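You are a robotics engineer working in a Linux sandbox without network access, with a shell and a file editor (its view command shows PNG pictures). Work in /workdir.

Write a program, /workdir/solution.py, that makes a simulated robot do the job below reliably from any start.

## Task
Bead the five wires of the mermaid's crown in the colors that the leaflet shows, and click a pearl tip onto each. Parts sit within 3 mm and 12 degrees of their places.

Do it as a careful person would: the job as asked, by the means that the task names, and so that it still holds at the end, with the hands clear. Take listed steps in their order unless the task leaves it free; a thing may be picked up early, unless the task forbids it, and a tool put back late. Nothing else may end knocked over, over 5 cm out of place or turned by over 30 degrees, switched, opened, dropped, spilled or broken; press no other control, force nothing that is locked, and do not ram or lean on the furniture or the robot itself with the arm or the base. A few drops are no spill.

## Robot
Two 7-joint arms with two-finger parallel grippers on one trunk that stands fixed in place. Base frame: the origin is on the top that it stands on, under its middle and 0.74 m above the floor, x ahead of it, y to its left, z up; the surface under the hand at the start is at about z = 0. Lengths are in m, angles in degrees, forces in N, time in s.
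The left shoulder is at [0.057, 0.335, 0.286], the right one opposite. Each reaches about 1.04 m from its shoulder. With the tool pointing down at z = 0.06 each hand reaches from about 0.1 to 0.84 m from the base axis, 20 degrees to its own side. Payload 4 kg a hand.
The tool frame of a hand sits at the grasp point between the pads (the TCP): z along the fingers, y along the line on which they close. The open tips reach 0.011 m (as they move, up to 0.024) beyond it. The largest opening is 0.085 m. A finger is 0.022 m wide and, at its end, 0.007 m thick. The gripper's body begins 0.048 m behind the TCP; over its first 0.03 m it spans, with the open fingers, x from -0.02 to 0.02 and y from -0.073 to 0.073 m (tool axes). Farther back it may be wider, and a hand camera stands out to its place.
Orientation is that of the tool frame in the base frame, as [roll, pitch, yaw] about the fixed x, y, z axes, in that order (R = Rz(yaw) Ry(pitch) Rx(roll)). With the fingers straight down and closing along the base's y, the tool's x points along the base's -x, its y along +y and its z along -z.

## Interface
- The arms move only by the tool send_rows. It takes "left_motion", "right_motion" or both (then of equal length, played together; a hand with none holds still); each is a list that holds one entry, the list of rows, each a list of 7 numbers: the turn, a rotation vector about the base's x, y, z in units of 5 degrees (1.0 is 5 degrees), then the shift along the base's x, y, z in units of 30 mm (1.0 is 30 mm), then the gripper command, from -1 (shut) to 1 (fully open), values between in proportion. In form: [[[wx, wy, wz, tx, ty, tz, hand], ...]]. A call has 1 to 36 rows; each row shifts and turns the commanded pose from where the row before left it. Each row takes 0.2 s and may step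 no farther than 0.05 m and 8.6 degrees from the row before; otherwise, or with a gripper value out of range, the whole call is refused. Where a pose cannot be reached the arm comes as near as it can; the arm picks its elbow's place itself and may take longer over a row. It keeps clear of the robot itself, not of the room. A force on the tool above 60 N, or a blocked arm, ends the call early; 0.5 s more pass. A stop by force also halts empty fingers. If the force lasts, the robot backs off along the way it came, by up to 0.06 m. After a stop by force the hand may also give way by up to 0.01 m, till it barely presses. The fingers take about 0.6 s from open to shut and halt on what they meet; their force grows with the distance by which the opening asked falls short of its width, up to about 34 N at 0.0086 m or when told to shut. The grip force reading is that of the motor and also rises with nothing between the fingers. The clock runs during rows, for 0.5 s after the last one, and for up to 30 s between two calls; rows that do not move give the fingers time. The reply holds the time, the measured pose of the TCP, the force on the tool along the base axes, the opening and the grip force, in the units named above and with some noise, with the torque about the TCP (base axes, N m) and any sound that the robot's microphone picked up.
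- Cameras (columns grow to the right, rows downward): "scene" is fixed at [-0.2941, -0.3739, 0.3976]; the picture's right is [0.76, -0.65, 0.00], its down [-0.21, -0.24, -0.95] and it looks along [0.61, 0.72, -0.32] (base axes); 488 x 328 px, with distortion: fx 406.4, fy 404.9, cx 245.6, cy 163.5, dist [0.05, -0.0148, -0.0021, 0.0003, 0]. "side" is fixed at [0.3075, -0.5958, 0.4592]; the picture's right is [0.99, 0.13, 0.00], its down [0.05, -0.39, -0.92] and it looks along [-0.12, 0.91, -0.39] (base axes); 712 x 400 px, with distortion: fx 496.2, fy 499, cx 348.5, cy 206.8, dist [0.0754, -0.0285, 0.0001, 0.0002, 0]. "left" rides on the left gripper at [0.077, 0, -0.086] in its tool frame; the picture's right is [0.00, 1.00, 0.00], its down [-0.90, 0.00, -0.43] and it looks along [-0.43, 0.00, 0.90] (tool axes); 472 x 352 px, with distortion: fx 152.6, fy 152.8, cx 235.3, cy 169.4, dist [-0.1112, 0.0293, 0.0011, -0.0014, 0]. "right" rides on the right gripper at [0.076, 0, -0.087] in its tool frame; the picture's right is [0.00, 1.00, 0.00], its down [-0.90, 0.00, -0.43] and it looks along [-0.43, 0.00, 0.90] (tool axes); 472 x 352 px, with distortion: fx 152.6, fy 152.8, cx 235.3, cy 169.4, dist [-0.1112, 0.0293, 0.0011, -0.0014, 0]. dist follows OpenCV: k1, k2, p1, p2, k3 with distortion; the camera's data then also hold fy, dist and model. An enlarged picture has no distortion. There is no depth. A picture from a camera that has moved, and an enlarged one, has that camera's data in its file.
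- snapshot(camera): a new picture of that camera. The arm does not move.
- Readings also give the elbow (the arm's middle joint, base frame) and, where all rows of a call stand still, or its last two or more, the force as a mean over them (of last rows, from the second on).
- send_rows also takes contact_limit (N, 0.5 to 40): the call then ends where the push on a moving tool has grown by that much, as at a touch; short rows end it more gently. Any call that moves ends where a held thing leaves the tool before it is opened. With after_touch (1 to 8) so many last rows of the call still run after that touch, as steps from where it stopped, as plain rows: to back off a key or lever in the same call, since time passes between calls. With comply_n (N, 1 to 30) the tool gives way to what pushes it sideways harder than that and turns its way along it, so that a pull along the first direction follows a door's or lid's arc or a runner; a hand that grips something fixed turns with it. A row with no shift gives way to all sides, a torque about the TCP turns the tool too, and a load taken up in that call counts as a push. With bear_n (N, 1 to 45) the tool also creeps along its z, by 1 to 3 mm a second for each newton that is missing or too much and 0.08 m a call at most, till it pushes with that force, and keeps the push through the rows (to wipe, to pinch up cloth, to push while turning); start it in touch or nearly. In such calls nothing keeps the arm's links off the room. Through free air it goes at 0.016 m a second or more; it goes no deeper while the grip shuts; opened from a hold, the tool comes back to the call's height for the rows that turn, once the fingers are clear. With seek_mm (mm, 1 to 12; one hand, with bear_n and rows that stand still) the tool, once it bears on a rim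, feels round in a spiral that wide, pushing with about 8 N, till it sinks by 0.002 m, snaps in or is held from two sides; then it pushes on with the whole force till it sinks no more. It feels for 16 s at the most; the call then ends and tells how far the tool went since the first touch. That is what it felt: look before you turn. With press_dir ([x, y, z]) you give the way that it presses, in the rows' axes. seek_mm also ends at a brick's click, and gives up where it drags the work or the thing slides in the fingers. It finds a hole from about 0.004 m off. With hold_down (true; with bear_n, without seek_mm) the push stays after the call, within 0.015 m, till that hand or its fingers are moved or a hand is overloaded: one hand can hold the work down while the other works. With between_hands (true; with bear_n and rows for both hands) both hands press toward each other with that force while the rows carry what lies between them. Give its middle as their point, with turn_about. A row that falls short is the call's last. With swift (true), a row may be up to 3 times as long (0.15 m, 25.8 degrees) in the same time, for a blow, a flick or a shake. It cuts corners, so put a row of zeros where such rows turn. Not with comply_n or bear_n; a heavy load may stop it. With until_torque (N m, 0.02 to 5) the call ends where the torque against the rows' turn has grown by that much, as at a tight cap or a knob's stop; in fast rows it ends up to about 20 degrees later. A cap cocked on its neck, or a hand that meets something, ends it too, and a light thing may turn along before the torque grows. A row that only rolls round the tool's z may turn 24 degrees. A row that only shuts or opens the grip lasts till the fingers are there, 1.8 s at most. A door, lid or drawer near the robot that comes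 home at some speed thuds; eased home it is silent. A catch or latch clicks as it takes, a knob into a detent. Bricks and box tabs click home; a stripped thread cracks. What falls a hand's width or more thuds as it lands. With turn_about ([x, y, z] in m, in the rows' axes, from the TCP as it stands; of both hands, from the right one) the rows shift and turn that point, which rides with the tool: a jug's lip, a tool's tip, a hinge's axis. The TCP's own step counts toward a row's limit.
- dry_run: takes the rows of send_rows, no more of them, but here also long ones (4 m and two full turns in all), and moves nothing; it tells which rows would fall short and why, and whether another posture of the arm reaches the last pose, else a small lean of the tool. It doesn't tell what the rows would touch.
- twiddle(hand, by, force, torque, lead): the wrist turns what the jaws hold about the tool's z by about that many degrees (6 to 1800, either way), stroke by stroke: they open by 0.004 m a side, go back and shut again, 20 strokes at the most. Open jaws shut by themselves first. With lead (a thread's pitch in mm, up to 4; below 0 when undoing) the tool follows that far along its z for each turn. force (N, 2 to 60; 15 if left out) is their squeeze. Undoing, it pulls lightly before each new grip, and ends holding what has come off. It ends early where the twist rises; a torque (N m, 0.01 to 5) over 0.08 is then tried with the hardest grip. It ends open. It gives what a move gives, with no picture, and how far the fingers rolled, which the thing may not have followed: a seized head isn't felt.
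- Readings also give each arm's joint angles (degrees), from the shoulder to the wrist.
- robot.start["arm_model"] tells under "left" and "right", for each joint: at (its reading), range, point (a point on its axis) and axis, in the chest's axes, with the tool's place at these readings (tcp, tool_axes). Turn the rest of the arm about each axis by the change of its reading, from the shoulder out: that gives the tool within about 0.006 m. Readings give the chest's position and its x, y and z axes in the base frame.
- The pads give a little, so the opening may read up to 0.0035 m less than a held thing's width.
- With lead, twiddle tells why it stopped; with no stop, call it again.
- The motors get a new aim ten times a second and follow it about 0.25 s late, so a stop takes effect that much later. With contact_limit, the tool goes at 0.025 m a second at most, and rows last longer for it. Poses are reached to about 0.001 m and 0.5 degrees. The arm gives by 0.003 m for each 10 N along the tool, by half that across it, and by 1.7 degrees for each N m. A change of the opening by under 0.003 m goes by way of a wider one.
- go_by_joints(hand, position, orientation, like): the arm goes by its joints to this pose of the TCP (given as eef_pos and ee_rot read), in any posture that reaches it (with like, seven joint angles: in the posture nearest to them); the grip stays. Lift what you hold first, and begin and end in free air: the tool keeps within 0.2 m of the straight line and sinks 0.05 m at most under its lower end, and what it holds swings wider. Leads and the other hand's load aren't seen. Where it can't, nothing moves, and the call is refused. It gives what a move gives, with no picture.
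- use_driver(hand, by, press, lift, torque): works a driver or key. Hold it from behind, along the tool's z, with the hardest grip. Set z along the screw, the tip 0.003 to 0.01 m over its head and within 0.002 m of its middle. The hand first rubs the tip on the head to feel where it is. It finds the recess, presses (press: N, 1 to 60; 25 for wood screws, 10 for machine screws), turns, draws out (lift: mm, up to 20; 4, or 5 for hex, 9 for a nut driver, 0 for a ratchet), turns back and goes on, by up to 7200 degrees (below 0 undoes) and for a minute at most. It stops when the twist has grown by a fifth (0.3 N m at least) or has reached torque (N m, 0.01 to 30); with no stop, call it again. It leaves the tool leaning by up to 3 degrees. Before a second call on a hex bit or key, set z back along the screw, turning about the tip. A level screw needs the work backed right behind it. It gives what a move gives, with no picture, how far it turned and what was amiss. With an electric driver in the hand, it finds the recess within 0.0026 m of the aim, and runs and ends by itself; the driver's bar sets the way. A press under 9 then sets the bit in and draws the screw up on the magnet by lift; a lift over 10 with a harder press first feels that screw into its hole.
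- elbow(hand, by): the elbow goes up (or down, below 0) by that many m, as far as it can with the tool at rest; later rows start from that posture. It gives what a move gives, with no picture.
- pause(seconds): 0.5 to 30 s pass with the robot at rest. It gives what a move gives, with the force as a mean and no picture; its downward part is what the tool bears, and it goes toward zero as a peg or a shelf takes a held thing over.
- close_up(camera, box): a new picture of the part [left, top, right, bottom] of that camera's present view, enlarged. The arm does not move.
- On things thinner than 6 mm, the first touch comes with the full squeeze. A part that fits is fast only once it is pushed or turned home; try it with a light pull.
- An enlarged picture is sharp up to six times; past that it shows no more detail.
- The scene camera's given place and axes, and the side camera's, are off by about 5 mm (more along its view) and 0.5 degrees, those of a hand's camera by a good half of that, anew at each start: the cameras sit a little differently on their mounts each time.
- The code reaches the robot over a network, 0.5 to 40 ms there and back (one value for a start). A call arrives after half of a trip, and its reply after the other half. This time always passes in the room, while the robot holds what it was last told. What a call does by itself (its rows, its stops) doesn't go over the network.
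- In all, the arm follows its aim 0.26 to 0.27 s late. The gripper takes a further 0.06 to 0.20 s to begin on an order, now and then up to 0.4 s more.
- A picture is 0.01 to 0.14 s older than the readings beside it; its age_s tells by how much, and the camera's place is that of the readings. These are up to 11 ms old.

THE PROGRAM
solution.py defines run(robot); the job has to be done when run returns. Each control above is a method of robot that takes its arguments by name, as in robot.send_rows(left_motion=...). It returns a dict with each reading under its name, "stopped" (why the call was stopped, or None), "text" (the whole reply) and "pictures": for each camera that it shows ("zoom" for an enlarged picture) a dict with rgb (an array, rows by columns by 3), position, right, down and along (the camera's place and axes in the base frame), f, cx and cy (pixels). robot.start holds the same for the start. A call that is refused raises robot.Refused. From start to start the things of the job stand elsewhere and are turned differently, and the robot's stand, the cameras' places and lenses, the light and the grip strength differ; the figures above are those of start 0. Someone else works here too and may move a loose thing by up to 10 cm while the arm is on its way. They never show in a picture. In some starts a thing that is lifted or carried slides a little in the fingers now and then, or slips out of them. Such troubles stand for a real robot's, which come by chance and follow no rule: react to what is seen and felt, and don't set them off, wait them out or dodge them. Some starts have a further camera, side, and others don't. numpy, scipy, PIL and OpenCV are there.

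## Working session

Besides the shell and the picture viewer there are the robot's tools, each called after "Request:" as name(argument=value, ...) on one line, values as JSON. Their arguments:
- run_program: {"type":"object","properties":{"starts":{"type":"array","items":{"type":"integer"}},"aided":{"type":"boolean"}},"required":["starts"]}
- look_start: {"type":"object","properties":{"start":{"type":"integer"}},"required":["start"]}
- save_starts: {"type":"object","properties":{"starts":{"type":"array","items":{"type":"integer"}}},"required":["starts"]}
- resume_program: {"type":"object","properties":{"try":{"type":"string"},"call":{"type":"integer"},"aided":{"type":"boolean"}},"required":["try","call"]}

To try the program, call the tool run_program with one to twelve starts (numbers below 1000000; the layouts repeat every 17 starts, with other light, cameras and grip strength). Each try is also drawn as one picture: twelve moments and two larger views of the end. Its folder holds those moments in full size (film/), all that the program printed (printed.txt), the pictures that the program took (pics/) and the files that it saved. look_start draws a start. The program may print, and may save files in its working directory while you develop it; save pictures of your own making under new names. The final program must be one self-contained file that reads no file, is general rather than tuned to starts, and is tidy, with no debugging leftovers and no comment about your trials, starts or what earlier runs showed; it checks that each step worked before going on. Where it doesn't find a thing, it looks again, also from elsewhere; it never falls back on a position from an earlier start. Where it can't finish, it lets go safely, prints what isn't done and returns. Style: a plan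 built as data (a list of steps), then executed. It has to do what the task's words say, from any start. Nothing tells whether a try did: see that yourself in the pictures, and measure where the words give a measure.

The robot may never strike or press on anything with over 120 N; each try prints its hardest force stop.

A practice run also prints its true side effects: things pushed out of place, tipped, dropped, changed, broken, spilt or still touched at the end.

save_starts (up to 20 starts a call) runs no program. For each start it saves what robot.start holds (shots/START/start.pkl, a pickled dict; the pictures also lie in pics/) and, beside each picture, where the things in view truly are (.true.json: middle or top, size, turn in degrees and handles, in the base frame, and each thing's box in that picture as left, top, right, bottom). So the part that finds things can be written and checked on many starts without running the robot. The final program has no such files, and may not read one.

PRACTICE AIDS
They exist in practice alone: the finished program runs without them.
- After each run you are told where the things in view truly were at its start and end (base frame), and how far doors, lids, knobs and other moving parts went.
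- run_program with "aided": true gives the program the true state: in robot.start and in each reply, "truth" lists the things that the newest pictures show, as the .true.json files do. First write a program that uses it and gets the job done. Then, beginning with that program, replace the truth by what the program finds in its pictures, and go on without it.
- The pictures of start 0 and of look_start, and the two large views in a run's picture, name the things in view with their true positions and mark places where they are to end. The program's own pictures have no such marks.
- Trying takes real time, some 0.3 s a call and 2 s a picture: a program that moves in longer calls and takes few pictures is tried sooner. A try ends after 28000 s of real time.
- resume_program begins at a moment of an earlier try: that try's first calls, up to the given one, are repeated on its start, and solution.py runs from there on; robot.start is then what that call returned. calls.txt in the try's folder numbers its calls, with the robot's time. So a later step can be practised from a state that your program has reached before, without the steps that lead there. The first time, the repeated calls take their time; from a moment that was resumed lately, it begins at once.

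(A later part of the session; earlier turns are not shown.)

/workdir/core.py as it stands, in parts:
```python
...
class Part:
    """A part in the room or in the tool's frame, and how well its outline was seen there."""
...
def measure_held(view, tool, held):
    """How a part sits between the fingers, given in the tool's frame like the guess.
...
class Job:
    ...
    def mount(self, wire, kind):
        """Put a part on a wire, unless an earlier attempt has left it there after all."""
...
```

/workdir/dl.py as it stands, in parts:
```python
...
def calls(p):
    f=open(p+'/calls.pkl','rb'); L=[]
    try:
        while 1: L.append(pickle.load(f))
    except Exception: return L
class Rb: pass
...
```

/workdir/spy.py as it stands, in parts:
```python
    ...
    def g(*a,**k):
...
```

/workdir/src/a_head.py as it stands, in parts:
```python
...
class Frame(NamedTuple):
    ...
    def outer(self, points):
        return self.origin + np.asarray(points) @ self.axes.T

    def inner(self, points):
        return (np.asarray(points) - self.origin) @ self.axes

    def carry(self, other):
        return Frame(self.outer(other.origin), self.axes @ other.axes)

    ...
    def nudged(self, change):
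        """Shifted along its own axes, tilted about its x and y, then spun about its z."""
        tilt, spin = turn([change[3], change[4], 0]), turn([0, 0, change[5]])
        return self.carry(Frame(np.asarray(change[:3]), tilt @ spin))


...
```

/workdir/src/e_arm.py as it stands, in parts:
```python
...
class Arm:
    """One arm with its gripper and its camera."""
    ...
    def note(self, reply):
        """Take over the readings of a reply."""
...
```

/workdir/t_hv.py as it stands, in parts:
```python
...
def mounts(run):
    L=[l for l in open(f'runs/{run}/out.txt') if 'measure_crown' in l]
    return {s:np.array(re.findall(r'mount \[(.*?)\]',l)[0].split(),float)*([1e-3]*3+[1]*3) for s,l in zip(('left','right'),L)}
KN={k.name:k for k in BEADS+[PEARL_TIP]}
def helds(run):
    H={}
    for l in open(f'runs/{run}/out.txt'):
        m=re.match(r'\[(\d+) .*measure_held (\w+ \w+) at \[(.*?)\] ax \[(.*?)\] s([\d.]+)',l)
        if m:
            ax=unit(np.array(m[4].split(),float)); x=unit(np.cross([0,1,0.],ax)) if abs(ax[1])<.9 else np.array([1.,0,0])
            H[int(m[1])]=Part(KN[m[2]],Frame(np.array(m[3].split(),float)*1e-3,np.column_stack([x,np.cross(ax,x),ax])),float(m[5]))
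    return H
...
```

View /workdir/v/a.png

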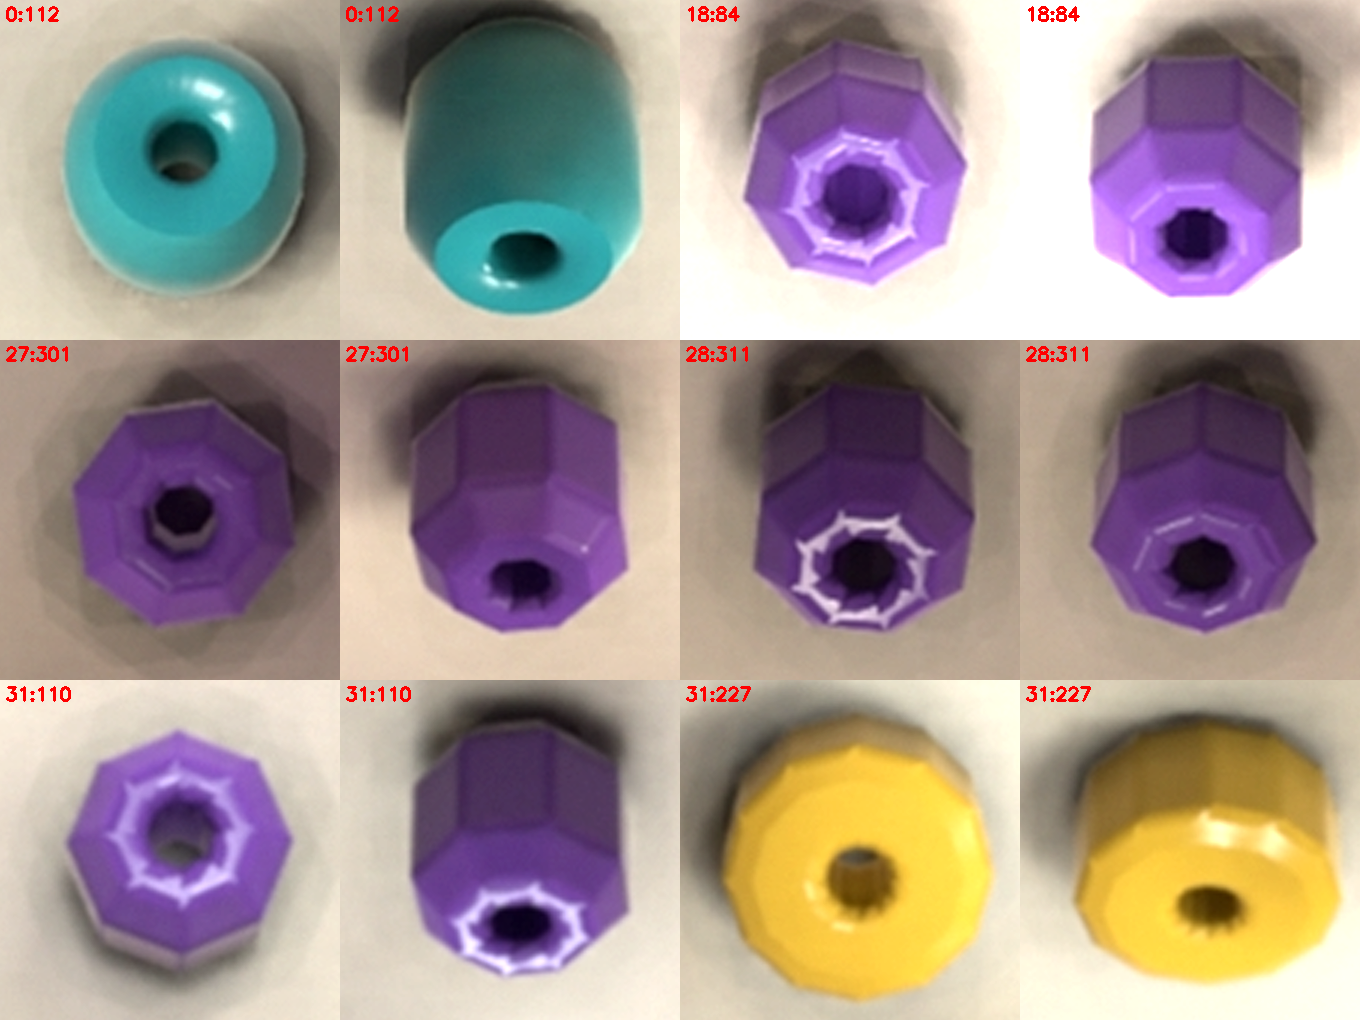

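```bash
cd /workdir; cat > t_mh.py <<'E'
from t_hv import *
import glob
def cases(pattern):
    out=[]
    for f in sorted(glob.glob(f'runs/{pattern}_start*/out.txt')):
        run=f[5:-8]; H=helds(run); info={}; first=0; pressed=0
        for l in open(f):
            if 'set_width 0.0' in l: first=0; pressed=0; w=float(l.split()[-1])
            if 'put_on' in l: pressed+=1
            if m:=re.search(r'take_first the .*p(-?\d+)\)',l): gp=int(m[1])
            if m:=re.match(r'\[(\d+) .*measure_held.*change \[(.*?)\]',l): info[int(m[1])]=(first,pressed,w,gp,np.array(m[2].split(),float)*1e-3); first+=1
        C=calls('runs/'+run); M=mounts(run); rb=Rb(); rb.start=C[0][2]; A={s:Arm(rb,s) for s in('left','right')}
        for s,m in M.items(): A[s].mount=A[s].mount.nudged(m)
        for i,(n,k,r) in enumerate(C[1:],1):
            if 'left_eef_pos' in r and n!='dry_run':
                for a in A.values(): a.note(r)
            if i in H:
                a=A[k['camera']]; p=a.tool.outer(H[i].middle); T=r.get('truth') or []; T=T if isinstance(T,list) else T['things']
                T=[t for t in T if t['name']==H[i].kind.name and np.linalg.norm(t['centre']-p)<.02]; T.sort(key=lambda t:np.linalg.norm(t['centre']-p))
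                out.append(dict(run=run,call=i,pic=r['pictures']['zoom'],cam=a.tool.carry(a.mount),tool=a.tool,pitch=a.pose.pitch,kind=H[i].kind.name,frame=H[i].frame,score=H[i].score,info=info[i],truth=T[0] if T else None,white=a.white,opening=a.opening))
    return out
if __name__=='__main__':
    S=cases(sys.argv[1]); pickle.dump(S,open('v/mh.pkl','wb')); print(len(S))
    for c in S:
        first,pressed,w,gp,ch=c['info']; t=c['truth']
        if t and not pressed:
            tr=c['tool'].inner(t['centre']); g=c['frame'].origin-ch; p=Part(KN[c['kind']],c['tool'].carry(c['frame']))
            if np.linalg.norm(ch)>1.3e-3 or np.linalg.norm(tr-c['frame'].origin)>2.5e-3:
                print(c['run'][1:3],c['run'][9:],c['call'],c['kind'][:4],'n',first,'w',w,'gp',gp,'guess',np.round(g[::2]*1e3,1),'est chg',np.round(ch[::2]*1e3,1),'true chg',np.round((tr-g)[::2]*1e3,1),'tilt',round(p.tilt),t['tilt'],'s',c['score'])
E
python t_mh.py '01[34]' | sed 's/  */ /g'
```

```text
660
13 0 295 purp n 0 w 16.2 gp -8 guess [ 2.3 19. ] est chg [ 0.1 -2.9] true chg [-0.7 -1.9] tilt 2 9 s 0.56
13 0 337 purp n 0 w 14.8 gp 0 guess [ 0.4 18.3] est chg [-1.7 0.2] true chg [-0.6 -0.7] tilt 1 1 s 0.69
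13 0 510 pear n 1 w 12.9 gp 0 guess [-1.2 16.7] est chg [-1.1 -0.1] true chg [ 0.8 -3.4] tilt 3 1 s 0.55
13 16 90 purp n 0 w 14.6 gp 0 guess [ 0.3 18.9] est chg [-1.4 0. ] true chg [ 0.4 -2.2] tilt 2 3 s 0.51
13 16 93 purp n 1 w 14.6 gp 0 guess [-1.2 18.8] est chg [0.1 0.1] true chg [ 1.9 -1.7] tilt 2 2 s 0.57
13 16 159 teal n 1 w 15.6 gp 8 guess [-2.5 20.3] est chg [-1. 1.5] true chg [-0. -0.4] tilt 2 3 s 0.61
13 16 224 teal n 0 w 15.8 gp 0 guess [-3.5 18. ] est chg [-4.5 4.5] true chg [-0. -0.5] tilt 28 1 s 0.6
13 16 227 teal n 1 w 15.8 gp 0 guess [-8. 22.5] est chg [0. 0.] true chg [ 4. -4.8] tilt 1 28 s 0.56
13 16 329 purp n 0 w 14.6 gp 0 guess [ 0.4 18. ] est chg [-1.4 0. ] true chg [ 0.4 -0.9] tilt 2 2 s 0.62
13 16 440 pear n 0 w 13.2 gp -20 guess [ 7.1 20. ] est chg [-2.9 1.6] true chg [-0.7 -1.1] tilt 85 88 s 0.61
13 16 443 pear n 1 w 13.2 gp -20 guess [ 4.2 21.6] est chg [-0. -0.] true chg [ 2.9 -2.7] tilt 89 94 s 0.58
13 4 179 teal n 0 w 15.8 gp 0 guess [-0.6 19.2] est chg [-0.1 -0.1] true chg [ 1.3 -2.4] tilt 2 0 s 0.48
13 4 344 purp n 0 w 14.8 gp 0 guess [ 0. 18.9] est chg [-1.4 0. ] true chg [-0. -1.9] tilt 1 2 s 0.64
13 4 347 purp n 1 w 14.8 gp 0 guess [-1.4 18.9] est chg [ 0. -0.] true chg [ 1.8 -1.8] tilt 2 2 s 0.72
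13 7 281 teal n 0 w 16.4 gp 0 guess [ 0.3 18.2] est chg [-1. -1.5] true chg [-0.7 -2.6] tilt 2 175 s 0.52
13 7 662 pear n 0 w 15.3 gp 0 guess [ 0.6 18.4] est chg [-0.6 -0. ] true chg [-2.8 3.3] tilt 3 109 s 0.51
13 7 665 pear n 1 w 15.3 gp 0 guess [ 0. 18.4] est chg [0.6 0.1] true chg [-2.2 4.1] tilt 9 112 s 0.46
13 9 183 purp n 0 w 14.7 gp 0 guess [-0.1 18.8] est chg [-0.5 -3. ] true chg [-0.3 -3.5] tilt 1 1 s 0.65
13 9 206 yell n 0 w 17.5 gp 20 guess [-6.8 19.2] est chg [-2.5 0. ] true chg [ 0.2 -2.5] tilt 34 36 s 0.66
13 9 209 yell n 1 w 17.5 gp 20 guess [-9.3 19.2] est chg [0. 0.] true chg [ 3. -2.9] tilt 1 2 s 0.61
13 9 481 pear n 0 w 13.4 gp -16 guess [ 6.1 18.1] est chg [-1.5 0. ] true chg [-1. -0.3] tilt 1 0 s 0.69
14 18 244 yell n 0 w 17.6 gp 0 guess [ 0.1 21.4] est chg [-1.5 0.1] true chg [-1.1 -0. ] tilt 4 0 s 0.58
14 18 380 purp n 0 w 14.7 gp 0 guess [ 0.1 19.2] est chg [-0.4 -1.5] true chg [ 0.8 -2.1] tilt 5 2 s 0.61
14 19 193 purp n 0 w 15.4 gp 0 guess [ 0.2 18.8] est chg [-1.4 0.1] true chg [-0.5 -0.8] tilt 1 3 s 0.41
14 19 239 teal n 0 w 15.8 gp -16 guess [ 5.2 19.2] est chg [-1.4 0. ] true chg [-0.4 -0.7] tilt 2 0 s 0.47
14 19 306 yell n 0 w 17.9 gp 0 guess [-0.1 21.3] est chg [-0.9 1.7] true chg [-0.8 1.2] tilt 3 1 s 0.67
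14 19 332 purp n 1 w 15.2 gp 0 guess [-0.9 18.9] est chg [-1.7 2.9] true chg [ 0.9 -0.2] tilt 11 1 s 0.57
14 19 336 purp n 2 w 15.2 gp 0 guess [-2.7 21.8] est chg [-0. -0.] true chg [ 2.8 -2.8] tilt 1 10 s 0.59
14 19 378 pear n 0 w 14.6 gp 0 guess [ 0.1 16.8] est chg [ 0.5 -1.5] true chg [ 0.3 -2.1] tilt 19 20 s 0.44
14 20 322 purp n 1 w 14.7 gp 0 guess [ 0. 18.5] est chg [-1. 1.5] true chg [-0.7 0.3] tilt 3 1 s 0.68
14 23 149 yell n 0 w 18.2 gp -8 guess [ 4.6 21.3] est chg [-2. 0.] true chg [-1.6 -0.6] tilt 0 1 s 0.72
14 23 177 teal n 0 w 15.3 gp -8 guess [ 3. 19.3] est chg [-2.6 -0.1] true chg [-0.2 -2.6] tilt 17 2 s 0.56
14 23 180 teal n 1 w 15.3 gp -8 guess [ 0.4 19.2] est chg [-0. -0.] true chg [ 2.4 -2.1] tilt 1 18 s 0.4
14 23 184 teal n 2 w 15.3 gp -8 guess [ 0.4 19.2] est chg [-0. -0.] true chg [ 1.8 -2.7] tilt 1 18 s 0.5
14 23 494 pear n 0 w 13.3 gp 0 guess [-0.7 16.6] est chg [-1.4 0.1] true chg [-1.8 0.6] tilt 1 0 s 0.67
14 24 525 pink n 0 w 13.8 gp -24 guess [ 8.8 20.9] est chg [-0.4 -1.4] true chg [-0.1 -1.8] tilt 1 2 s 0.52
14 24 662 pear n 0 w 13.0 gp 45 guess [-8.5 17.7] est chg [-1.1 1.5] true chg [0.2 0.1] tilt 81 88 s 0.5
14 25 284 purp n 0 w 14.7 gp -8 guess [ 2.8 20.3] est chg [-1.3 0.1] true chg [-0.1 -1.1] tilt 2 0 s 0.51
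14 28 90 purp n 0 w 14.8 gp 0 guess [-0.3 20.1] est chg [-2. 0.] true chg [-0.6 -1.3] tilt 1 1 s 0.69
14 28 114 teal n 1 w 15.4 gp 0 guess [-0.1 16.8] est chg [-0.6 -1.6] true chg [ 0.3 -2.7] tilt 2 1 s 0.48
14 28 155 teal n 0 w 15.8 gp 8 guess [-2.6 20.2] est chg [-1.4 1.5] true chg [ 0.1 -0.5] tilt 3 0 s 0.46
14 28 399 purp n 0 w 14.9 gp -15 guess [-6.2 22. ] est chg [-0.5 -3. ] true chg [-0.5 -2.9] tilt 89 90 s 0.6
14 29 366 yell n 0 w 17.9 gp 0 guess [-4.8 20.8] est chg [-2.9 1.6] true chg [-0. -1.3] tilt 4 1 s 0.63
14 29 369 yell n 1 w 17.9 gp 0 guess [-7.7 22.4] est chg [0. 0.] true chg [ 3. -1.9] tilt 2 3 s 0.49
14 29 428 pink n 0 w 15.4 gp 0 guess [ 1. 19.3] est chg [ 2. -4.5] true chg [-0. -3.3] tilt 21 20 s 0.59
14 29 431 pink n 1 w 15.4 gp 0 guess [ 3. 14.8] est chg [0. 0.] true chg [-2. 1.9] tilt 4 28 s 0.52
14 29 539 pear n 0 w 13.8 gp -8 guess [ 3.6 18. ] est chg [-1.4 0.1] true chg [ 0.2 -0.7] tilt 2 2 s 0.63
14 29 561 pear n 0 w 13.8 gp 0 guess [ 0.6 17. ] est chg [-1. -1.5] true chg [ 0.1 -1.8] tilt 7 5 s 0.54
14 30 278 teal n 1 w 15.5 gp 0 guess [-2.2 16.1] est chg [ 1.1 -1.5] true chg [1.3 0. ] tilt 4 2 s 0.48
14 31 120 purp n 0 w 14.6 gp -24 guess [ 7.5 18.9] est chg [-1.2 0.2] true chg [-1.2 -0. ] tilt 2 0 s 0.55
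14 31 144 teal n 0 w 15.7 gp 0 guess [ 1.1 17.4] est chg [-1.7 -0.1] true chg [-1.1 -0.1] tilt 4 1 s 0.49
14 31 209 purp n 0 w 14.9 gp 0 guess [ 0. 19.1] est chg [-1.4 0. ] true chg [-0.6 -0.9] tilt 1 1 s 0.58
14 31 312 purp n 0 w 15.1 gp 0 guess [-0.7 19.4] est chg [-2. -0.] true chg [-0.4 -1.9] tilt 1 1 s 0.64
14 31 334 yell n 0 w 18.1 gp 0 guess [ 0.2 22.3] est chg [-1.6 2.9] true chg [0.2 0.7] tilt 1 0 s 0.73
```

```bash
cd /workdir && wc -l src/*.py && cat src/a_head.py src/b_vision.py
```

```text
  123 src/a_head.py
  161 src/b_vision.py
   97 src/c_crown.py
  268 src/d_things.py
  279 src/e_arm.py
  206 src/f_room.py
  218 src/g_plan.py
  369 src/h_job.py
   60 src/i_run.py
 1781 total
"""Bead the mermaid's crown as its leaflet shows and click a pearl tip onto each wire.

Everything is measured with the hand cameras, by fitting the outlines of known shapes to
enlarged pictures.  Lengths are in metres and angles in degrees.
"""
import re
from contextlib import suppress
from dataclasses import dataclass, replace
from functools import lru_cache, partial
from heapq import heapify, heappop, heappush, merge
from itertools import chain, islice, product
from math import atan2, cos, degrees, hypot, radians, sin
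from typing import NamedTuple

import cv2
import numpy as np
from scipy.spatial.transform import Rotation

cv2.setNumThreads(1)
MM = 1e-3
UP = np.array([0.0, 0.0, 1.0])


# ---------------------------------------------------------------- geometry

def turn(vector):
    """Rotation matrix of a rotation vector given in degrees."""
    return cv2.Rodrigues(np.radians(np.asarray(vector, float)))[0]


def heading(angle):
    """Level unit vectors that point at the given angles."""
    angle = np.radians(angle)
    return np.stack([np.cos(angle), np.sin(angle), np.zeros_like(angle)], -1)


def bearing(vector):
    return degrees(atan2(vector[1], vector[0]))


def wrap(angle):
    return (angle + 180) % 360 - 180


def unit(vector):
    return vector / np.linalg.norm(vector, axis=-1, keepdims=True)


def apart(a, b):
    """Level distance between two points."""
    return hypot(a[0] - b[0], a[1] - b[1])


def lattice(*values):
    """All combinations of the given coordinate values, one to a row."""
    return np.stack(np.meshgrid(*values, indexing="ij"), -1).reshape(-1, len(values))


def span(reach, step):
    return np.arange(-round(reach / step), round(reach / step) + 1) * step


class Frame(NamedTuple):
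    """A place and three axes (the columns of a matrix)."""
    origin: np.ndarray
    axes: np.ndarray

    def outer(self, points):
        return self.origin + np.asarray(points) @ self.axes.T

    def inner(self, points):
        return (np.asarray(points) - self.origin) @ self.axes

    def carry(self, other):
        return Frame(self.outer(other.origin), self.axes @ other.axes)

    def relative(self, other):
        return Frame(self.inner(other.origin), self.axes.T @ other.axes)

    def nudged(self, change):
        """Shifted along its own axes, tilted about its x and y, then spun about its z."""
        tilt, spin = turn([change[3], change[4], 0]), turn([0, 0, change[5]])
        return self.carry(Frame(np.asarray(change[:3]), tilt @ spin))


class Pose(NamedTuple):
    """A pose of the tool.  Its camera stands towards yaw; a pitch points the fingers that way."""
    x: float
    y: float
    z: float
    yaw: float
    pitch: float

    @property
    def tcp(self):
        return np.array(self[:3])

    @property
    def frame(self):
        return Frame(self.tcp, tool_axes(self.yaw, self.pitch))

    def shifted(self, by):
        return Pose(*(self.tcp + by), self.yaw, self.pitch)

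    def raised(self, by):
        return self._replace(z=self.z + by)

    def remoteness(self, other):
        """A length that tells how much movement lies between two poses."""
        angle = hypot(wrap(self.yaw - other.yaw), self.pitch - other.pitch)
        return hypot(apart(self, other), self.z - other.z) + 2 * MM * angle

    @staticmethod
    def placing(tool_point, point, yaw, pitch):
        """The pose that brings a point of the tool frame to a point of the room."""
        return Pose(*(point - tool_axes(yaw, pitch) @ tool_point), yaw, pitch)


@lru_cache(maxsize=4096)
def tool_axes(yaw, pitch):
    c, s, level, rise = cos(radians(yaw)), sin(radians(yaw)), cos(radians(pitch)), sin(radians(pitch))
    return np.array([[c * level, s, c * rise], [s * level, -c, s * rise], [rise, 0, -level]])


# ---------------------------------------------------------------- pictures and outline fitting

def camera_frame(picture):
    axes = np.column_stack([picture[name] for name in ("right", "down", "along")])
    return Frame(np.array(picture["position"], float), Rotation.from_matrix(axes).as_matrix())


class View:
    """A picture with the place of its camera, and its edges."""

    def __init__(self, picture, camera=None):
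        self.rgb = np.asarray(picture["rgb"])
        self.camera = camera or camera_frame(picture)
        self.focal = np.array([picture["f"], picture.get("fy", picture["f"])])
        self.middle = np.array([picture["cx"], picture["cy"]])
        self.bend = picture.get("dist", (0.0, 0.0))[:2]
        colour = self.rgb.astype(np.float32)
        light = cv2.blur(cv2.blur(colour.mean(2), (61, 61)), (61, 61))
        self.even = cv2.GaussianBlur(colour, (0, 0), 0.9) / (light[..., None] + 25)
        down, right = np.gradient(self.even - cv2.GaussianBlur(self.even, (0, 0), 2.0), axis=(0, 1))
        xx, yy, xy = (cv2.GaussianBlur(t.sum(2), (0, 0), 1.0)
                      for t in (right * right, down * down, right * down))
        self.grain = np.dstack([xx - yy, 2 * xy]) / (xx + yy + 0.018 ** 2)[..., None]
        self.open = np.pad(np.ones(np.array(light.shape) - 6, np.float32), 3)

    def project(self, points, camera=None):
        seen = (camera or self.camera).inner(points)
        flat = np.clip(seen[..., :2] / np.maximum(seen[..., 2:], 1e-3), -2.5, 2.5)
        if any(self.bend):
            spread = (flat ** 2).sum(-1, keepdims=True)
            flat = flat * np.maximum(1 + self.bend[0] * spread + self.bend[1] * spread ** 2, 0.5)
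        return flat * self.focal + self.middle

    def point_at(self, pixel, height):
        """Where the ray through a pixel of an enlarged picture meets a level plane."""
        ray = self.camera.axes @ np.append((pixel - self.middle) / self.focal, 1)
        return self.camera.origin + ray * (height - self.camera.origin[2]) / ray[2]

    def shows(self, pixels, margin=3):
        size = np.array(self.rgb.shape[1::-1])
        return ((pixels > margin) & (pixels < size - 1 - margin)).all(-1)

    @staticmethod
    def sample(image, pixels):
        return cv2.remap(image, pixels.astype(np.float32), None, cv2.INTER_LINEAR)

    def cover(self, balls):
        """Disregard what lies behind some balls (x, y, z, radius)."""
        sizes = self.focal[0] * balls[:, 3] / self.camera.inner(balls[:, :3])[:, 2]
        for (column, row), size in zip(self.project(balls[:, :3]), sizes):
            cv2.circle(self.open, (int(column), int(row)), int(size) + 3, 0, -1)
        self.grain *= self.open[..., None]

    def levelled(self, height, cell):
        """The same picture as if taken straight down, with square cells on a level plane."""
        corners = lattice(*([0, size] for size in self.rgb.shape[1::-1]))
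        plan = np.array([self.point_at(corner, height) - self.camera.origin for corner in corners])
        low, high = np.clip(plan.min(0), -0.5, 0.5), np.clip(plan.max(0), -0.5, 0.5)
        xs, ys = np.meshgrid(np.arange(low[0], high[0], cell), np.arange(high[1], low[1], -cell))
        pixels = self.project(self.camera.origin + np.dstack([xs, ys, np.full_like(xs, low[2])]))
        rgb = cv2.remap(self.rgb, pixels.astype(np.float32), None, cv2.INTER_LINEAR,
                        borderMode=cv2.BORDER_REPLICATE)
        picture = dict(rgb=rgb, f=-low[2] / cell, cx=-low[0] / cell, cy=high[1] / cell)
        return View(picture, Frame(self.camera.origin, tool_axes(0, 0))), self.shows(pixels)

    def normals(self, points, tangents):
        along = self.project(points + 0.1 * MM * unit(tangents)) - self.project(points)
        return unit(along[:, ::-1] * [1, -1] + 1e-12)

    def agreement(self, points, tangents, shifts):
        """For each shift of an outline, how well the picture's edges run along it (-1 to 1)."""
        x, y = self.normals(points, tangents).T
        wanted = np.column_stack([x * x - y * y, 2 * x * y])
        blocks = np.array_split(shifts, 1 + len(shifts) * len(points) // 100000)
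        return np.concatenate([
            (self.sample(self.grain, self.project(points + block[:, None])) * wanted).sum(2).mean(1)
            for block in blocks])

    def edges(self, pixels, normals, reach):
        """The edge nearest to each pixel along its normal, and how clear that edge is."""
        steps = np.arange(-reach - 1, reach + 1.01, 0.5)
        line = self.sample(self.even, pixels[:, None] + normals[:, None] * steps[:, None])
        slope, steps = np.linalg.norm(line[:, 2:] - line[:, :-2], axis=2), steps[2:-2]
        before, here, after = slope[:, :-2], slope[:, 1:-1], slope[:, 2:]
        peaks = (here >= after) & (here > before)
        best = np.argmax(peaks * np.sqrt(here) * np.exp(-(steps / reach) ** 2), 1)
        a, b, c = (side[np.arange(len(best)), best] for side in (before, here, after))
        offset = steps[best] + 0.25 * np.clip((a - c) / np.minimum(a - 2 * b + c, -1e-9), -1, 1)
        clear = peaks.any(1) * self.sample(self.open, pixels[None])[0] * b ** 2 / (b ** 2 + 0.02 ** 2)
        return pixels + normals * offset[:, None], clear


class Fit(NamedTuple):
    frame: Frame
    score: float
    mount_change: np.ndarray


def scan(views, outline, frame, shifts):
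    """The shift of a shape that suits the views best, and how well it does."""
    total = 0
    for view in views:
        points, tangents = outline(frame.inner(view.camera.origin))
        total = total + view.agreement(frame.outer(points), tangents @ frame.axes.T, shifts)
    return shifts[np.argmax(total)], total.max() / len(views)


def fit(views, outline, frame, leeway, reaches, shifts=None):
    """Draw a shape's outline onto the edges in the views, starting from a frame.

    The leeway tells how far the shape (six numbers) and the camera's mount (six more, if
    given) may be off.  Shifts, one for each view, tell where to begin the search in it.
    """
    leeway = np.pad(np.asarray(leeway, float), (0, 12 - len(leeway)))
    free = np.eye(12)[leeway > 0] * leeway
    change = np.zeros(len(free))

    def drawn(view, points, change):
        values = change @ free
        return view.project(frame.nudged(values[:6]).outer(points), view.camera.nudged(values[6:]))

    def misses(marks, change):
        return np.concatenate([((drawn(view, points, change) - found) * normals).sum(1)
                               for view, points, normals, found, _ in marks])

    for reach in reaches:
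        marks, now = [], frame.nudged((change @ free)[:6])
        for index, view in enumerate(views):
            points, tangents = outline(now.inner(view.camera.origin))
            normals = view.normals(now.outer(points), tangents @ now.axes.T)
            if shifts is None:
                found, clear = view.edges(drawn(view, points, change), normals, reach)
            else:
                found, clear = view.project(now.outer(points) + shifts[index]), np.ones(len(points))
            marks.append((view, points, normals, found, clear))
        clear = np.concatenate([mark[4] for mark in marks])
        miss = misses(marks, change)
        slopes = np.column_stack([(misses(marks, change + step) - miss) / 1e-3
                                  for step in 1e-3 * np.eye(len(change))])
        step, doubt = np.zeros(len(change)), (0.3 + 0.2 * reach if shifts is None else 1e3)
        for _ in range(6):
            weighted = slopes.T * clear / (1 + ((miss + slopes @ step) / doubt) ** 2) ** 2
            step = -np.linalg.solve(weighted @ slopes + np.eye(len(step)), weighted @ miss + change)
        change, shifts = change + step, None
    score = np.mean(clear * np.exp(-misses(marks, change) ** 2))
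    return Fit(frame.nudged((change @ free)[:6]), float(score), (change @ free)[6:])


def ring(radius, height, angles):
    """Points and tangents on a level circle."""
    return radius * heading(angles) + height * UP, heading(angles + 90)


def line(start, end, count):
    return np.linspace(start, end, count), np.tile(np.subtract(end, start), (count, 1))


def joined(pieces):
    return tuple(np.vstack(column) for column in zip(*pieces))
```

```bash
cd /workdir && cat src/d_things.py
```

```text
# ---------------------------------------------------------------- beads and pearl tips
# A part's frame lies in its middle, with z along its hole and towards a tip's point.

class Kind:
    """A sort of part.

    Ink is the saturation above which the leaflet draws it as new rather than faded.  Its
    shape is given as rings of (radius, height) in mm.
    """

    def __init__(self, name, hue, ink, facets, rings, two_ended=True):
        self.name, self.hue, self.ink, self.facets, self.two_ended = name, hue, ink, facets, two_ended
        rings = np.array(rings + [(r, -z) for r, z in rings if two_ended]) * MM
        self.corners = np.vstack([ring(r, z, np.arange(facets) * 360 / facets)[0] for r, z in rings])
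        self.radius, self.height = rings[:, 0].max(), np.ptp(rings[:, 1])

    def outline(self, eye):
        towards = unit(eye)
        across = unit(np.cross(towards, np.eye(3)[np.argmin(abs(towards))]))
        rays = self.corners - eye
        flat = rays @ np.column_stack([across, np.cross(towards, across)]) / (rays @ towards)[:, None]
        order = cv2.convexHull(flat.astype(np.float32), returnPoints=False)[:, 0]
        order = np.append(order, order[0])
        length = np.append(0, np.cumsum(np.linalg.norm(np.diff(flat[order], axis=0), axis=1)))
        marks, hull = (np.arange(64) + 0.5) / 64 * length[-1], self.corners[order]
        pieces = [(np.column_stack([np.interp(marks, length, column) for column in hull.T]),
                   np.diff(hull, axis=0)[np.searchsorted(length, marks) - 1])]
        if towards[2] < -0.5 or (towards[2] > 0.5 and self.two_ended):
            mouth = np.sign(towards[2]) * (self.height / 2 - 0.6 * MM)
            pieces.append(ring(2.3 * MM, mouth, np.arange(0, 360, 30.0)))
        return joined(pieces)

    def spins(self):
        """The turns about its hole that are worth telling apart."""
        return (0, 180 / self.facets) if self.facets < 20 else (0,)


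BEADS = [Kind("purple bead", 263, 0.35, 8, [(5, 7), (7.5, 4.05)]),
         Kind("teal bead", 189, 0.43, 32, [(5.85, 8), (7.3, 5.5), (7.95, 3), (8, 0.5)]),
         Kind("yellow bead", 45, 0.47, 12, [(6.8, 5), (9, 4.05)]),
         Kind("pink bead", 325, 0.3, 32, [(4.5, 6), (5.95, 5.2), (6.9, 4), (7, 2)]),
         Kind("green bead", 115, 0.42, 32, [(4.5, 6), (5.95, 5.2), (6.9, 4), (7, 2)])]
PEARL_TIP = Kind("pearl tip", None, None, 32, [(5, -9), (6.6, -7), (6.85, -4), (6.9, -1), (6.2, 2),
                                         (5.05, 5), (2.5, 7.6), (0.4, 9)], two_ended=False)
PART_LEVEL = 8 * MM


@dataclass(eq=False)
class Part:
    """A part in the room or in the tool's frame, and how well its outline was seen there."""
    kind: Kind
    frame: Frame
    score: float = 1.0

    @property
    def middle(self):
        return self.frame.origin

    @property
    def axis(self):
        return self.frame.axes[:, 2]

    @property
    def tilt(self):
        rise = abs(self.axis[2]) if self.kind.two_ended else self.axis[2]
        return np.degrees(np.arccos(np.clip(rise, -1, 1)))

    def extent(self, direction):
        """How far it reaches from its middle in a direction."""
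        return float(np.max(self.kind.corners @ (self.frame.axes.T @ direction)))

    def carried_by(self, tool):
        return replace(self, frame=tool.carry(self.frame))

    def relative_to(self, tool):
        return replace(self, frame=tool.relative(self.frame))


def hue_and_depth(rgb, white):
    """Hue in degrees and saturation from 0 to 1, once the camera's colour cast is taken out."""
    hsv = cv2.cvtColor((rgb / white).astype(np.float32).reshape(-1, 1, 3), cv2.COLOR_RGB2HSV)
    return hsv[:, 0, 0].reshape(rgb.shape[:-1]), hsv[:, 0, 1].reshape(rgb.shape[:-1])


def white_of(view):
    pixels = view.rgb.reshape(-1, 3).astype(float)
    return np.median(pixels[pixels.sum(1) >= np.percentile(pixels.sum(1), 70)], axis=0)


def kind_by_colour(view, middle, white):
    """The sort of part that has the colour seen round a point, or None."""
    spots = middle + lattice(span(4 * MM, MM), span(4 * MM, MM), [0.0]) @ view.camera.axes.T
    colours = view.sample(view.rgb, view.project(spots)[None])[0] / white
    deepest = np.argsort(np.ptp(colours, axis=1))[len(colours) // 2:]
    hue, depth = hue_and_depth(colours[deepest].mean(0), 1.0)
    if depth < 0.22:
        return PEARL_TIP if colours.mean() > 0.3 else None
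    return next((kind for kind in BEADS if abs(wrap(hue - kind.hue)) < 17), None)


def settle_part(views, guess, shifts, leeway):
    """Fit a part to the views, after trying the given shifts of the guess."""
    kind = guess.kind
    pixel = np.linalg.norm(guess.middle - views[0].camera.origin) / views[0].focal[0]
    middle = guess.middle + scan(views, kind.outline, guess.frame, shifts)[0]
    fits = (fit(views, kind.outline, Frame(middle, guess.frame.axes @ turn([0, 0, spin])), leeway,
                np.array([1.0, 0.75, 0.6, 0.5]) * max(2.5, 0.9 * MM / pixel))
            for spin in kind.spins())
    best = max(fits, key=lambda found: found.score)
    return Part(kind, best.frame, best.score)


def measure_part(views, guess):
    """The place and attitude of a loose part, from close views out of different directions."""
    kind, leeway = guess.kind, [2 * MM, 2 * MM, 2 * MM, 8, 8, 10]
    wide = lattice(span(9 * MM, 0.75 * MM), span(9 * MM, 0.75 * MM), span(7.5 * MM, 1.5 * MM))
    near = lattice(span(3 * MM, 0.75 * MM), span(3 * MM, 0.75 * MM), span(3 * MM, 1.5 * MM))
    upright = settle_part(views, Part(kind, Frame(guess.middle, np.eye(3))), wide, leeway)
    tilts = [(25, 60), (55, 30), (90, 20)] + ([] if kind.two_ended else [(110, 20), (135, 30)])
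    attitudes = [turn(tilt * heading(way)) for tilt, step in tilts for way in range(0, 360, step)]
    others = [settle_part(views, Part(kind, Frame(upright.middle, axes)), near, leeway)
              for axes in attitudes]
    best = max([upright] + others, key=lambda part: part.score + 0.04 * (part.tilt < 8))
    return replace(best, frame=Frame(best.middle, np.eye(3))) if best.tilt < 8 else best


def measure_held(view, tool, held):
    """How a part sits between the fingers, given in the tool's frame like the guess.

    One view tells little of its distance, so a slide is believed only where it shows clearly.
    """
    shifts = lattice(span(9 * MM, 0.5 * MM), span(MM, 0.5 * MM), [0.0]) @ tool.axes.T

    def trial(slide, lean):
        moved = Frame(held.middle + slide * UP, turn([0, lean, 0]) @ held.frame.axes)
        found = settle_part([view], Part(held.kind, tool.carry(moved)), shifts,
                            [0.1 * MM] * 3 + [2, 2, 10]).relative_to(tool)
        change = np.linalg.norm(found.middle - held.middle)
        return found.score - 0.012 * change / MM - 0.003 * abs(lean), change, found

    _, change, steady = trial(0, 0)
    if steady.score > 0.4 and change < 1.5 * MM:
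        return steady
    trials = [trial(*move) for move in product(span(7.5 * MM, 1.5 * MM), span(36, 9))]
    return max(trials, key=lambda entry: entry[0])[2]


def stands_alone(view, part, white):
    """False for a round detail of something larger that has the part's colour."""
    if part.kind is PEARL_TIP:
        return True
    around = part.middle + ring(part.kind.radius + 5 * MM, 0, np.arange(0, 360, 10.0))[0]
    hue, depth = hue_and_depth(view.sample(view.rgb, view.project(around)[None])[0], white)
    return np.mean((abs(wrap(hue - part.kind.hue)) < 20) & (depth > 0.3)) < 0.15


def spot_parts(view, white, floor, in_sight):
    """The parts on a level floor, seen from above.  in_sight tells which points lie open to view."""
    cell = 0.7 * MM
    plan, shown = view.levelled(floor + PART_LEVEL, cell)
    across, down = np.meshgrid(span(11 * MM, cell), span(11 * MM, cell))
    weight = np.exp(-((np.hypot(across, down) - 7.5 * MM) / (1.2 * MM)) ** 2)
    twice = 2 * np.arctan2(down, across)
    roundness = sum(cv2.filter2D(plan.grain[..., index], -1, weight * wave(twice) / weight.sum())
                    for index, wave in enumerate((np.cos, np.sin)))
    inside = cv2.erode(shown.astype(np.uint8), np.ones((25, 25)), borderValue=0) > 0
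    peaks = (roundness == cv2.dilate(roundness, np.ones((21, 21)))) & (roundness > 0.27) & inside
    shifts = lattice(span(5 * MM, cell), span(5 * MM, cell), [0.0])
    parts = []
    for row, column in np.argwhere(peaks):
        middle = plan.point_at(np.array([column, row]), floor + PART_LEVEL)
        kind = kind_by_colour(view, middle, white)
        if kind:
            part = settle_part([view], Part(kind, Frame(middle, np.eye(3))), shifts, [2 * MM, 2 * MM])
            part.score = (part.score + roundness[row, column]) / 2
            if (part.score > 0.39 and in_sight(part.middle) and kind_by_colour(view, part.middle, white) is kind
                    and (floor or stands_alone(view, part, white))):
                parts.append(part)
    return parts


def surface_at(view, points, white):
    """For points on the table: whether something coloured shows there, and whether it is bare."""
    pixels = view.project(points)[None]
    colour = view.sample(cv2.medianBlur(view.rgb, 7), pixels)[0]
    coloured = (hue_and_depth(colour, white)[1] > 0.35) & ((colour / white).max(1) > 0.25)
    edges = cv2.dilate(cv2.blur(np.linalg.norm(view.grain, axis=2), (7, 7)), np.ones((17, 17)))
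    return coloured, ~coloured & (view.sample(edges, pixels)[0] < 0.3)


# ---------------------------------------------------------------- the leaflet and the wall
# The leaflet's frame lies in the middle of its lower edge, x to its right and y up the page.

PAGE_HALF, PAGE_HEIGHT, PAGE_SLOPE = 0.212, 0.303, 60.0
PANEL, PANEL_CORNER = np.array([0.1015, 0.1313]), np.array([-0.203, 0.0084])
BEAD_PANELS = [(1, 1), (2, 1), (3, 1), (0, 0)]


def leaflet_outline(_eye):
    left, bottom = PANEL_CORNER
    top = bottom + 2 * PANEL[1]
    uprights = [(x, 0, PAGE_HEIGHT) for x in (-PAGE_HALF, PAGE_HALF)]
    uprights += [(left + k * PANEL[0], bottom, top) for k in range(5)]
    return joined([line((x, low, 0), (x, high, 0), 14) for x, low, high in uprights]
                  + [line((left, y, 0), (-left, y, 0), 20)
                     for y in (0, bottom + PANEL[1], top, PAGE_HEIGHT)])


def find_leaflet(view, crown):
    """The leaflet that leans behind the crown."""
    def leaning(yaw, origin):
        return Frame(origin, turn([0, 0, yaw - 90]) @ turn([PAGE_SLOPE, 0, 0]))

    start = np.array([crown[0] + 0.18, crown[1], 2 * MM])
    shifts = lattice(span(0.09, 4 * MM), span(0.16, 4 * MM), [0.0])
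    trials = {yaw: scan([view], leaflet_outline, leaning(yaw, start), shifts) for yaw in span(24, 1.5)}
    yaw = max(trials, key=lambda yaw: trials[yaw][1])
    return refine_leaflet([view], leaning(yaw, start + trials[yaw][0]))


def refine_leaflet(views, leaflet):
    shifts = lattice(span(9 * MM, MM), span(12 * MM, MM), span(3 * MM, 1.5 * MM))
    start = Frame(leaflet.origin + scan(views, leaflet_outline, leaflet, shifts)[0], leaflet.axes)
    return fit(views, leaflet_outline, start, [5 * MM] * 3 + [1.0] * 3, (4, 3, 2, 2))


def panel_points(leaflet, panel, step):
    """The points of a panel's drawing, below its list of parts, as rows of an upright picture."""
    across, up = np.meshgrid(np.arange(0, PANEL[0], step), np.arange(0.1, 0.01, -step))
    corner = PANEL_CORNER + PANEL * panel
    return leaflet.outer(np.dstack([corner[0] + across, corner[1] + up, np.zeros_like(up)]))


def new_beads(view, leaflet, panel):
    """The beads that a panel draws in full colour, as (distance from its left edge, kind)."""
    step = 0.5 * MM
    drawing = view.sample(view.rgb, view.project(panel_points(leaflet, panel, step)))
    hue, depth = hue_and_depth(drawing, np.percentile(drawing, 75, axis=(0, 1)))
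    beads = []
    for kind in BEADS:
        inked = ((abs(wrap(hue - kind.hue)) < 20) & (depth > kind.ink)).astype(np.uint8)
        solid = cv2.morphologyEx(inked, cv2.MORPH_OPEN, np.ones((9, 9), np.uint8))
        _, _, sizes, middles = cv2.connectedComponentsWithStats(solid)
        beads += [(middle[0] * step, kind) for size, middle in zip(sizes[1:], middles[1:])
                  if size[cv2.CC_STAT_AREA] * step ** 2 > (6 * MM) ** 2]
    return sorted(beads, key=lambda bead: bead[0])


def read_pattern(layers):
    """(wire, kind) in the leaflet's order, or None if the beads read do not fill the wires."""
    columns = np.array([place for place, _ in layers[0]])
    if len(columns) != len(WIRE_FEET):
        return None
    pattern = [(int(np.argmin(abs(columns - place))), kind) for layer in layers for place, kind in layer]
    heights = [sum(kind.height for on, kind in pattern if on == wire) for wire in range(len(columns))]
    return pattern if np.all(abs(WIRE_LENGTHS - WIRE_END - heights) < 3 * MM) else None


def find_wall(view, crown):
    """The long straight edge where the table ends on the left, as a frame with y into the wall."""
    start = np.array([crown[0], crown[1], 0.0])
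    shifts = lattice([0.0], np.arange(0.35, 0.8, 3 * MM), [0.0])
    trials = {yaw: scan([view], lambda _eye: line((-0.25, 0, 0), (0.3, 0, 0), 60),
                        Frame(start, turn([0, 0, yaw])), shifts) for yaw in span(20, 0.5)}
    yaw = max(trials, key=lambda yaw: trials[yaw][1])
    return Frame(start + trials[yaw][0], turn([0, 0, yaw])) if trials[yaw][1] > 0.5 else None
```

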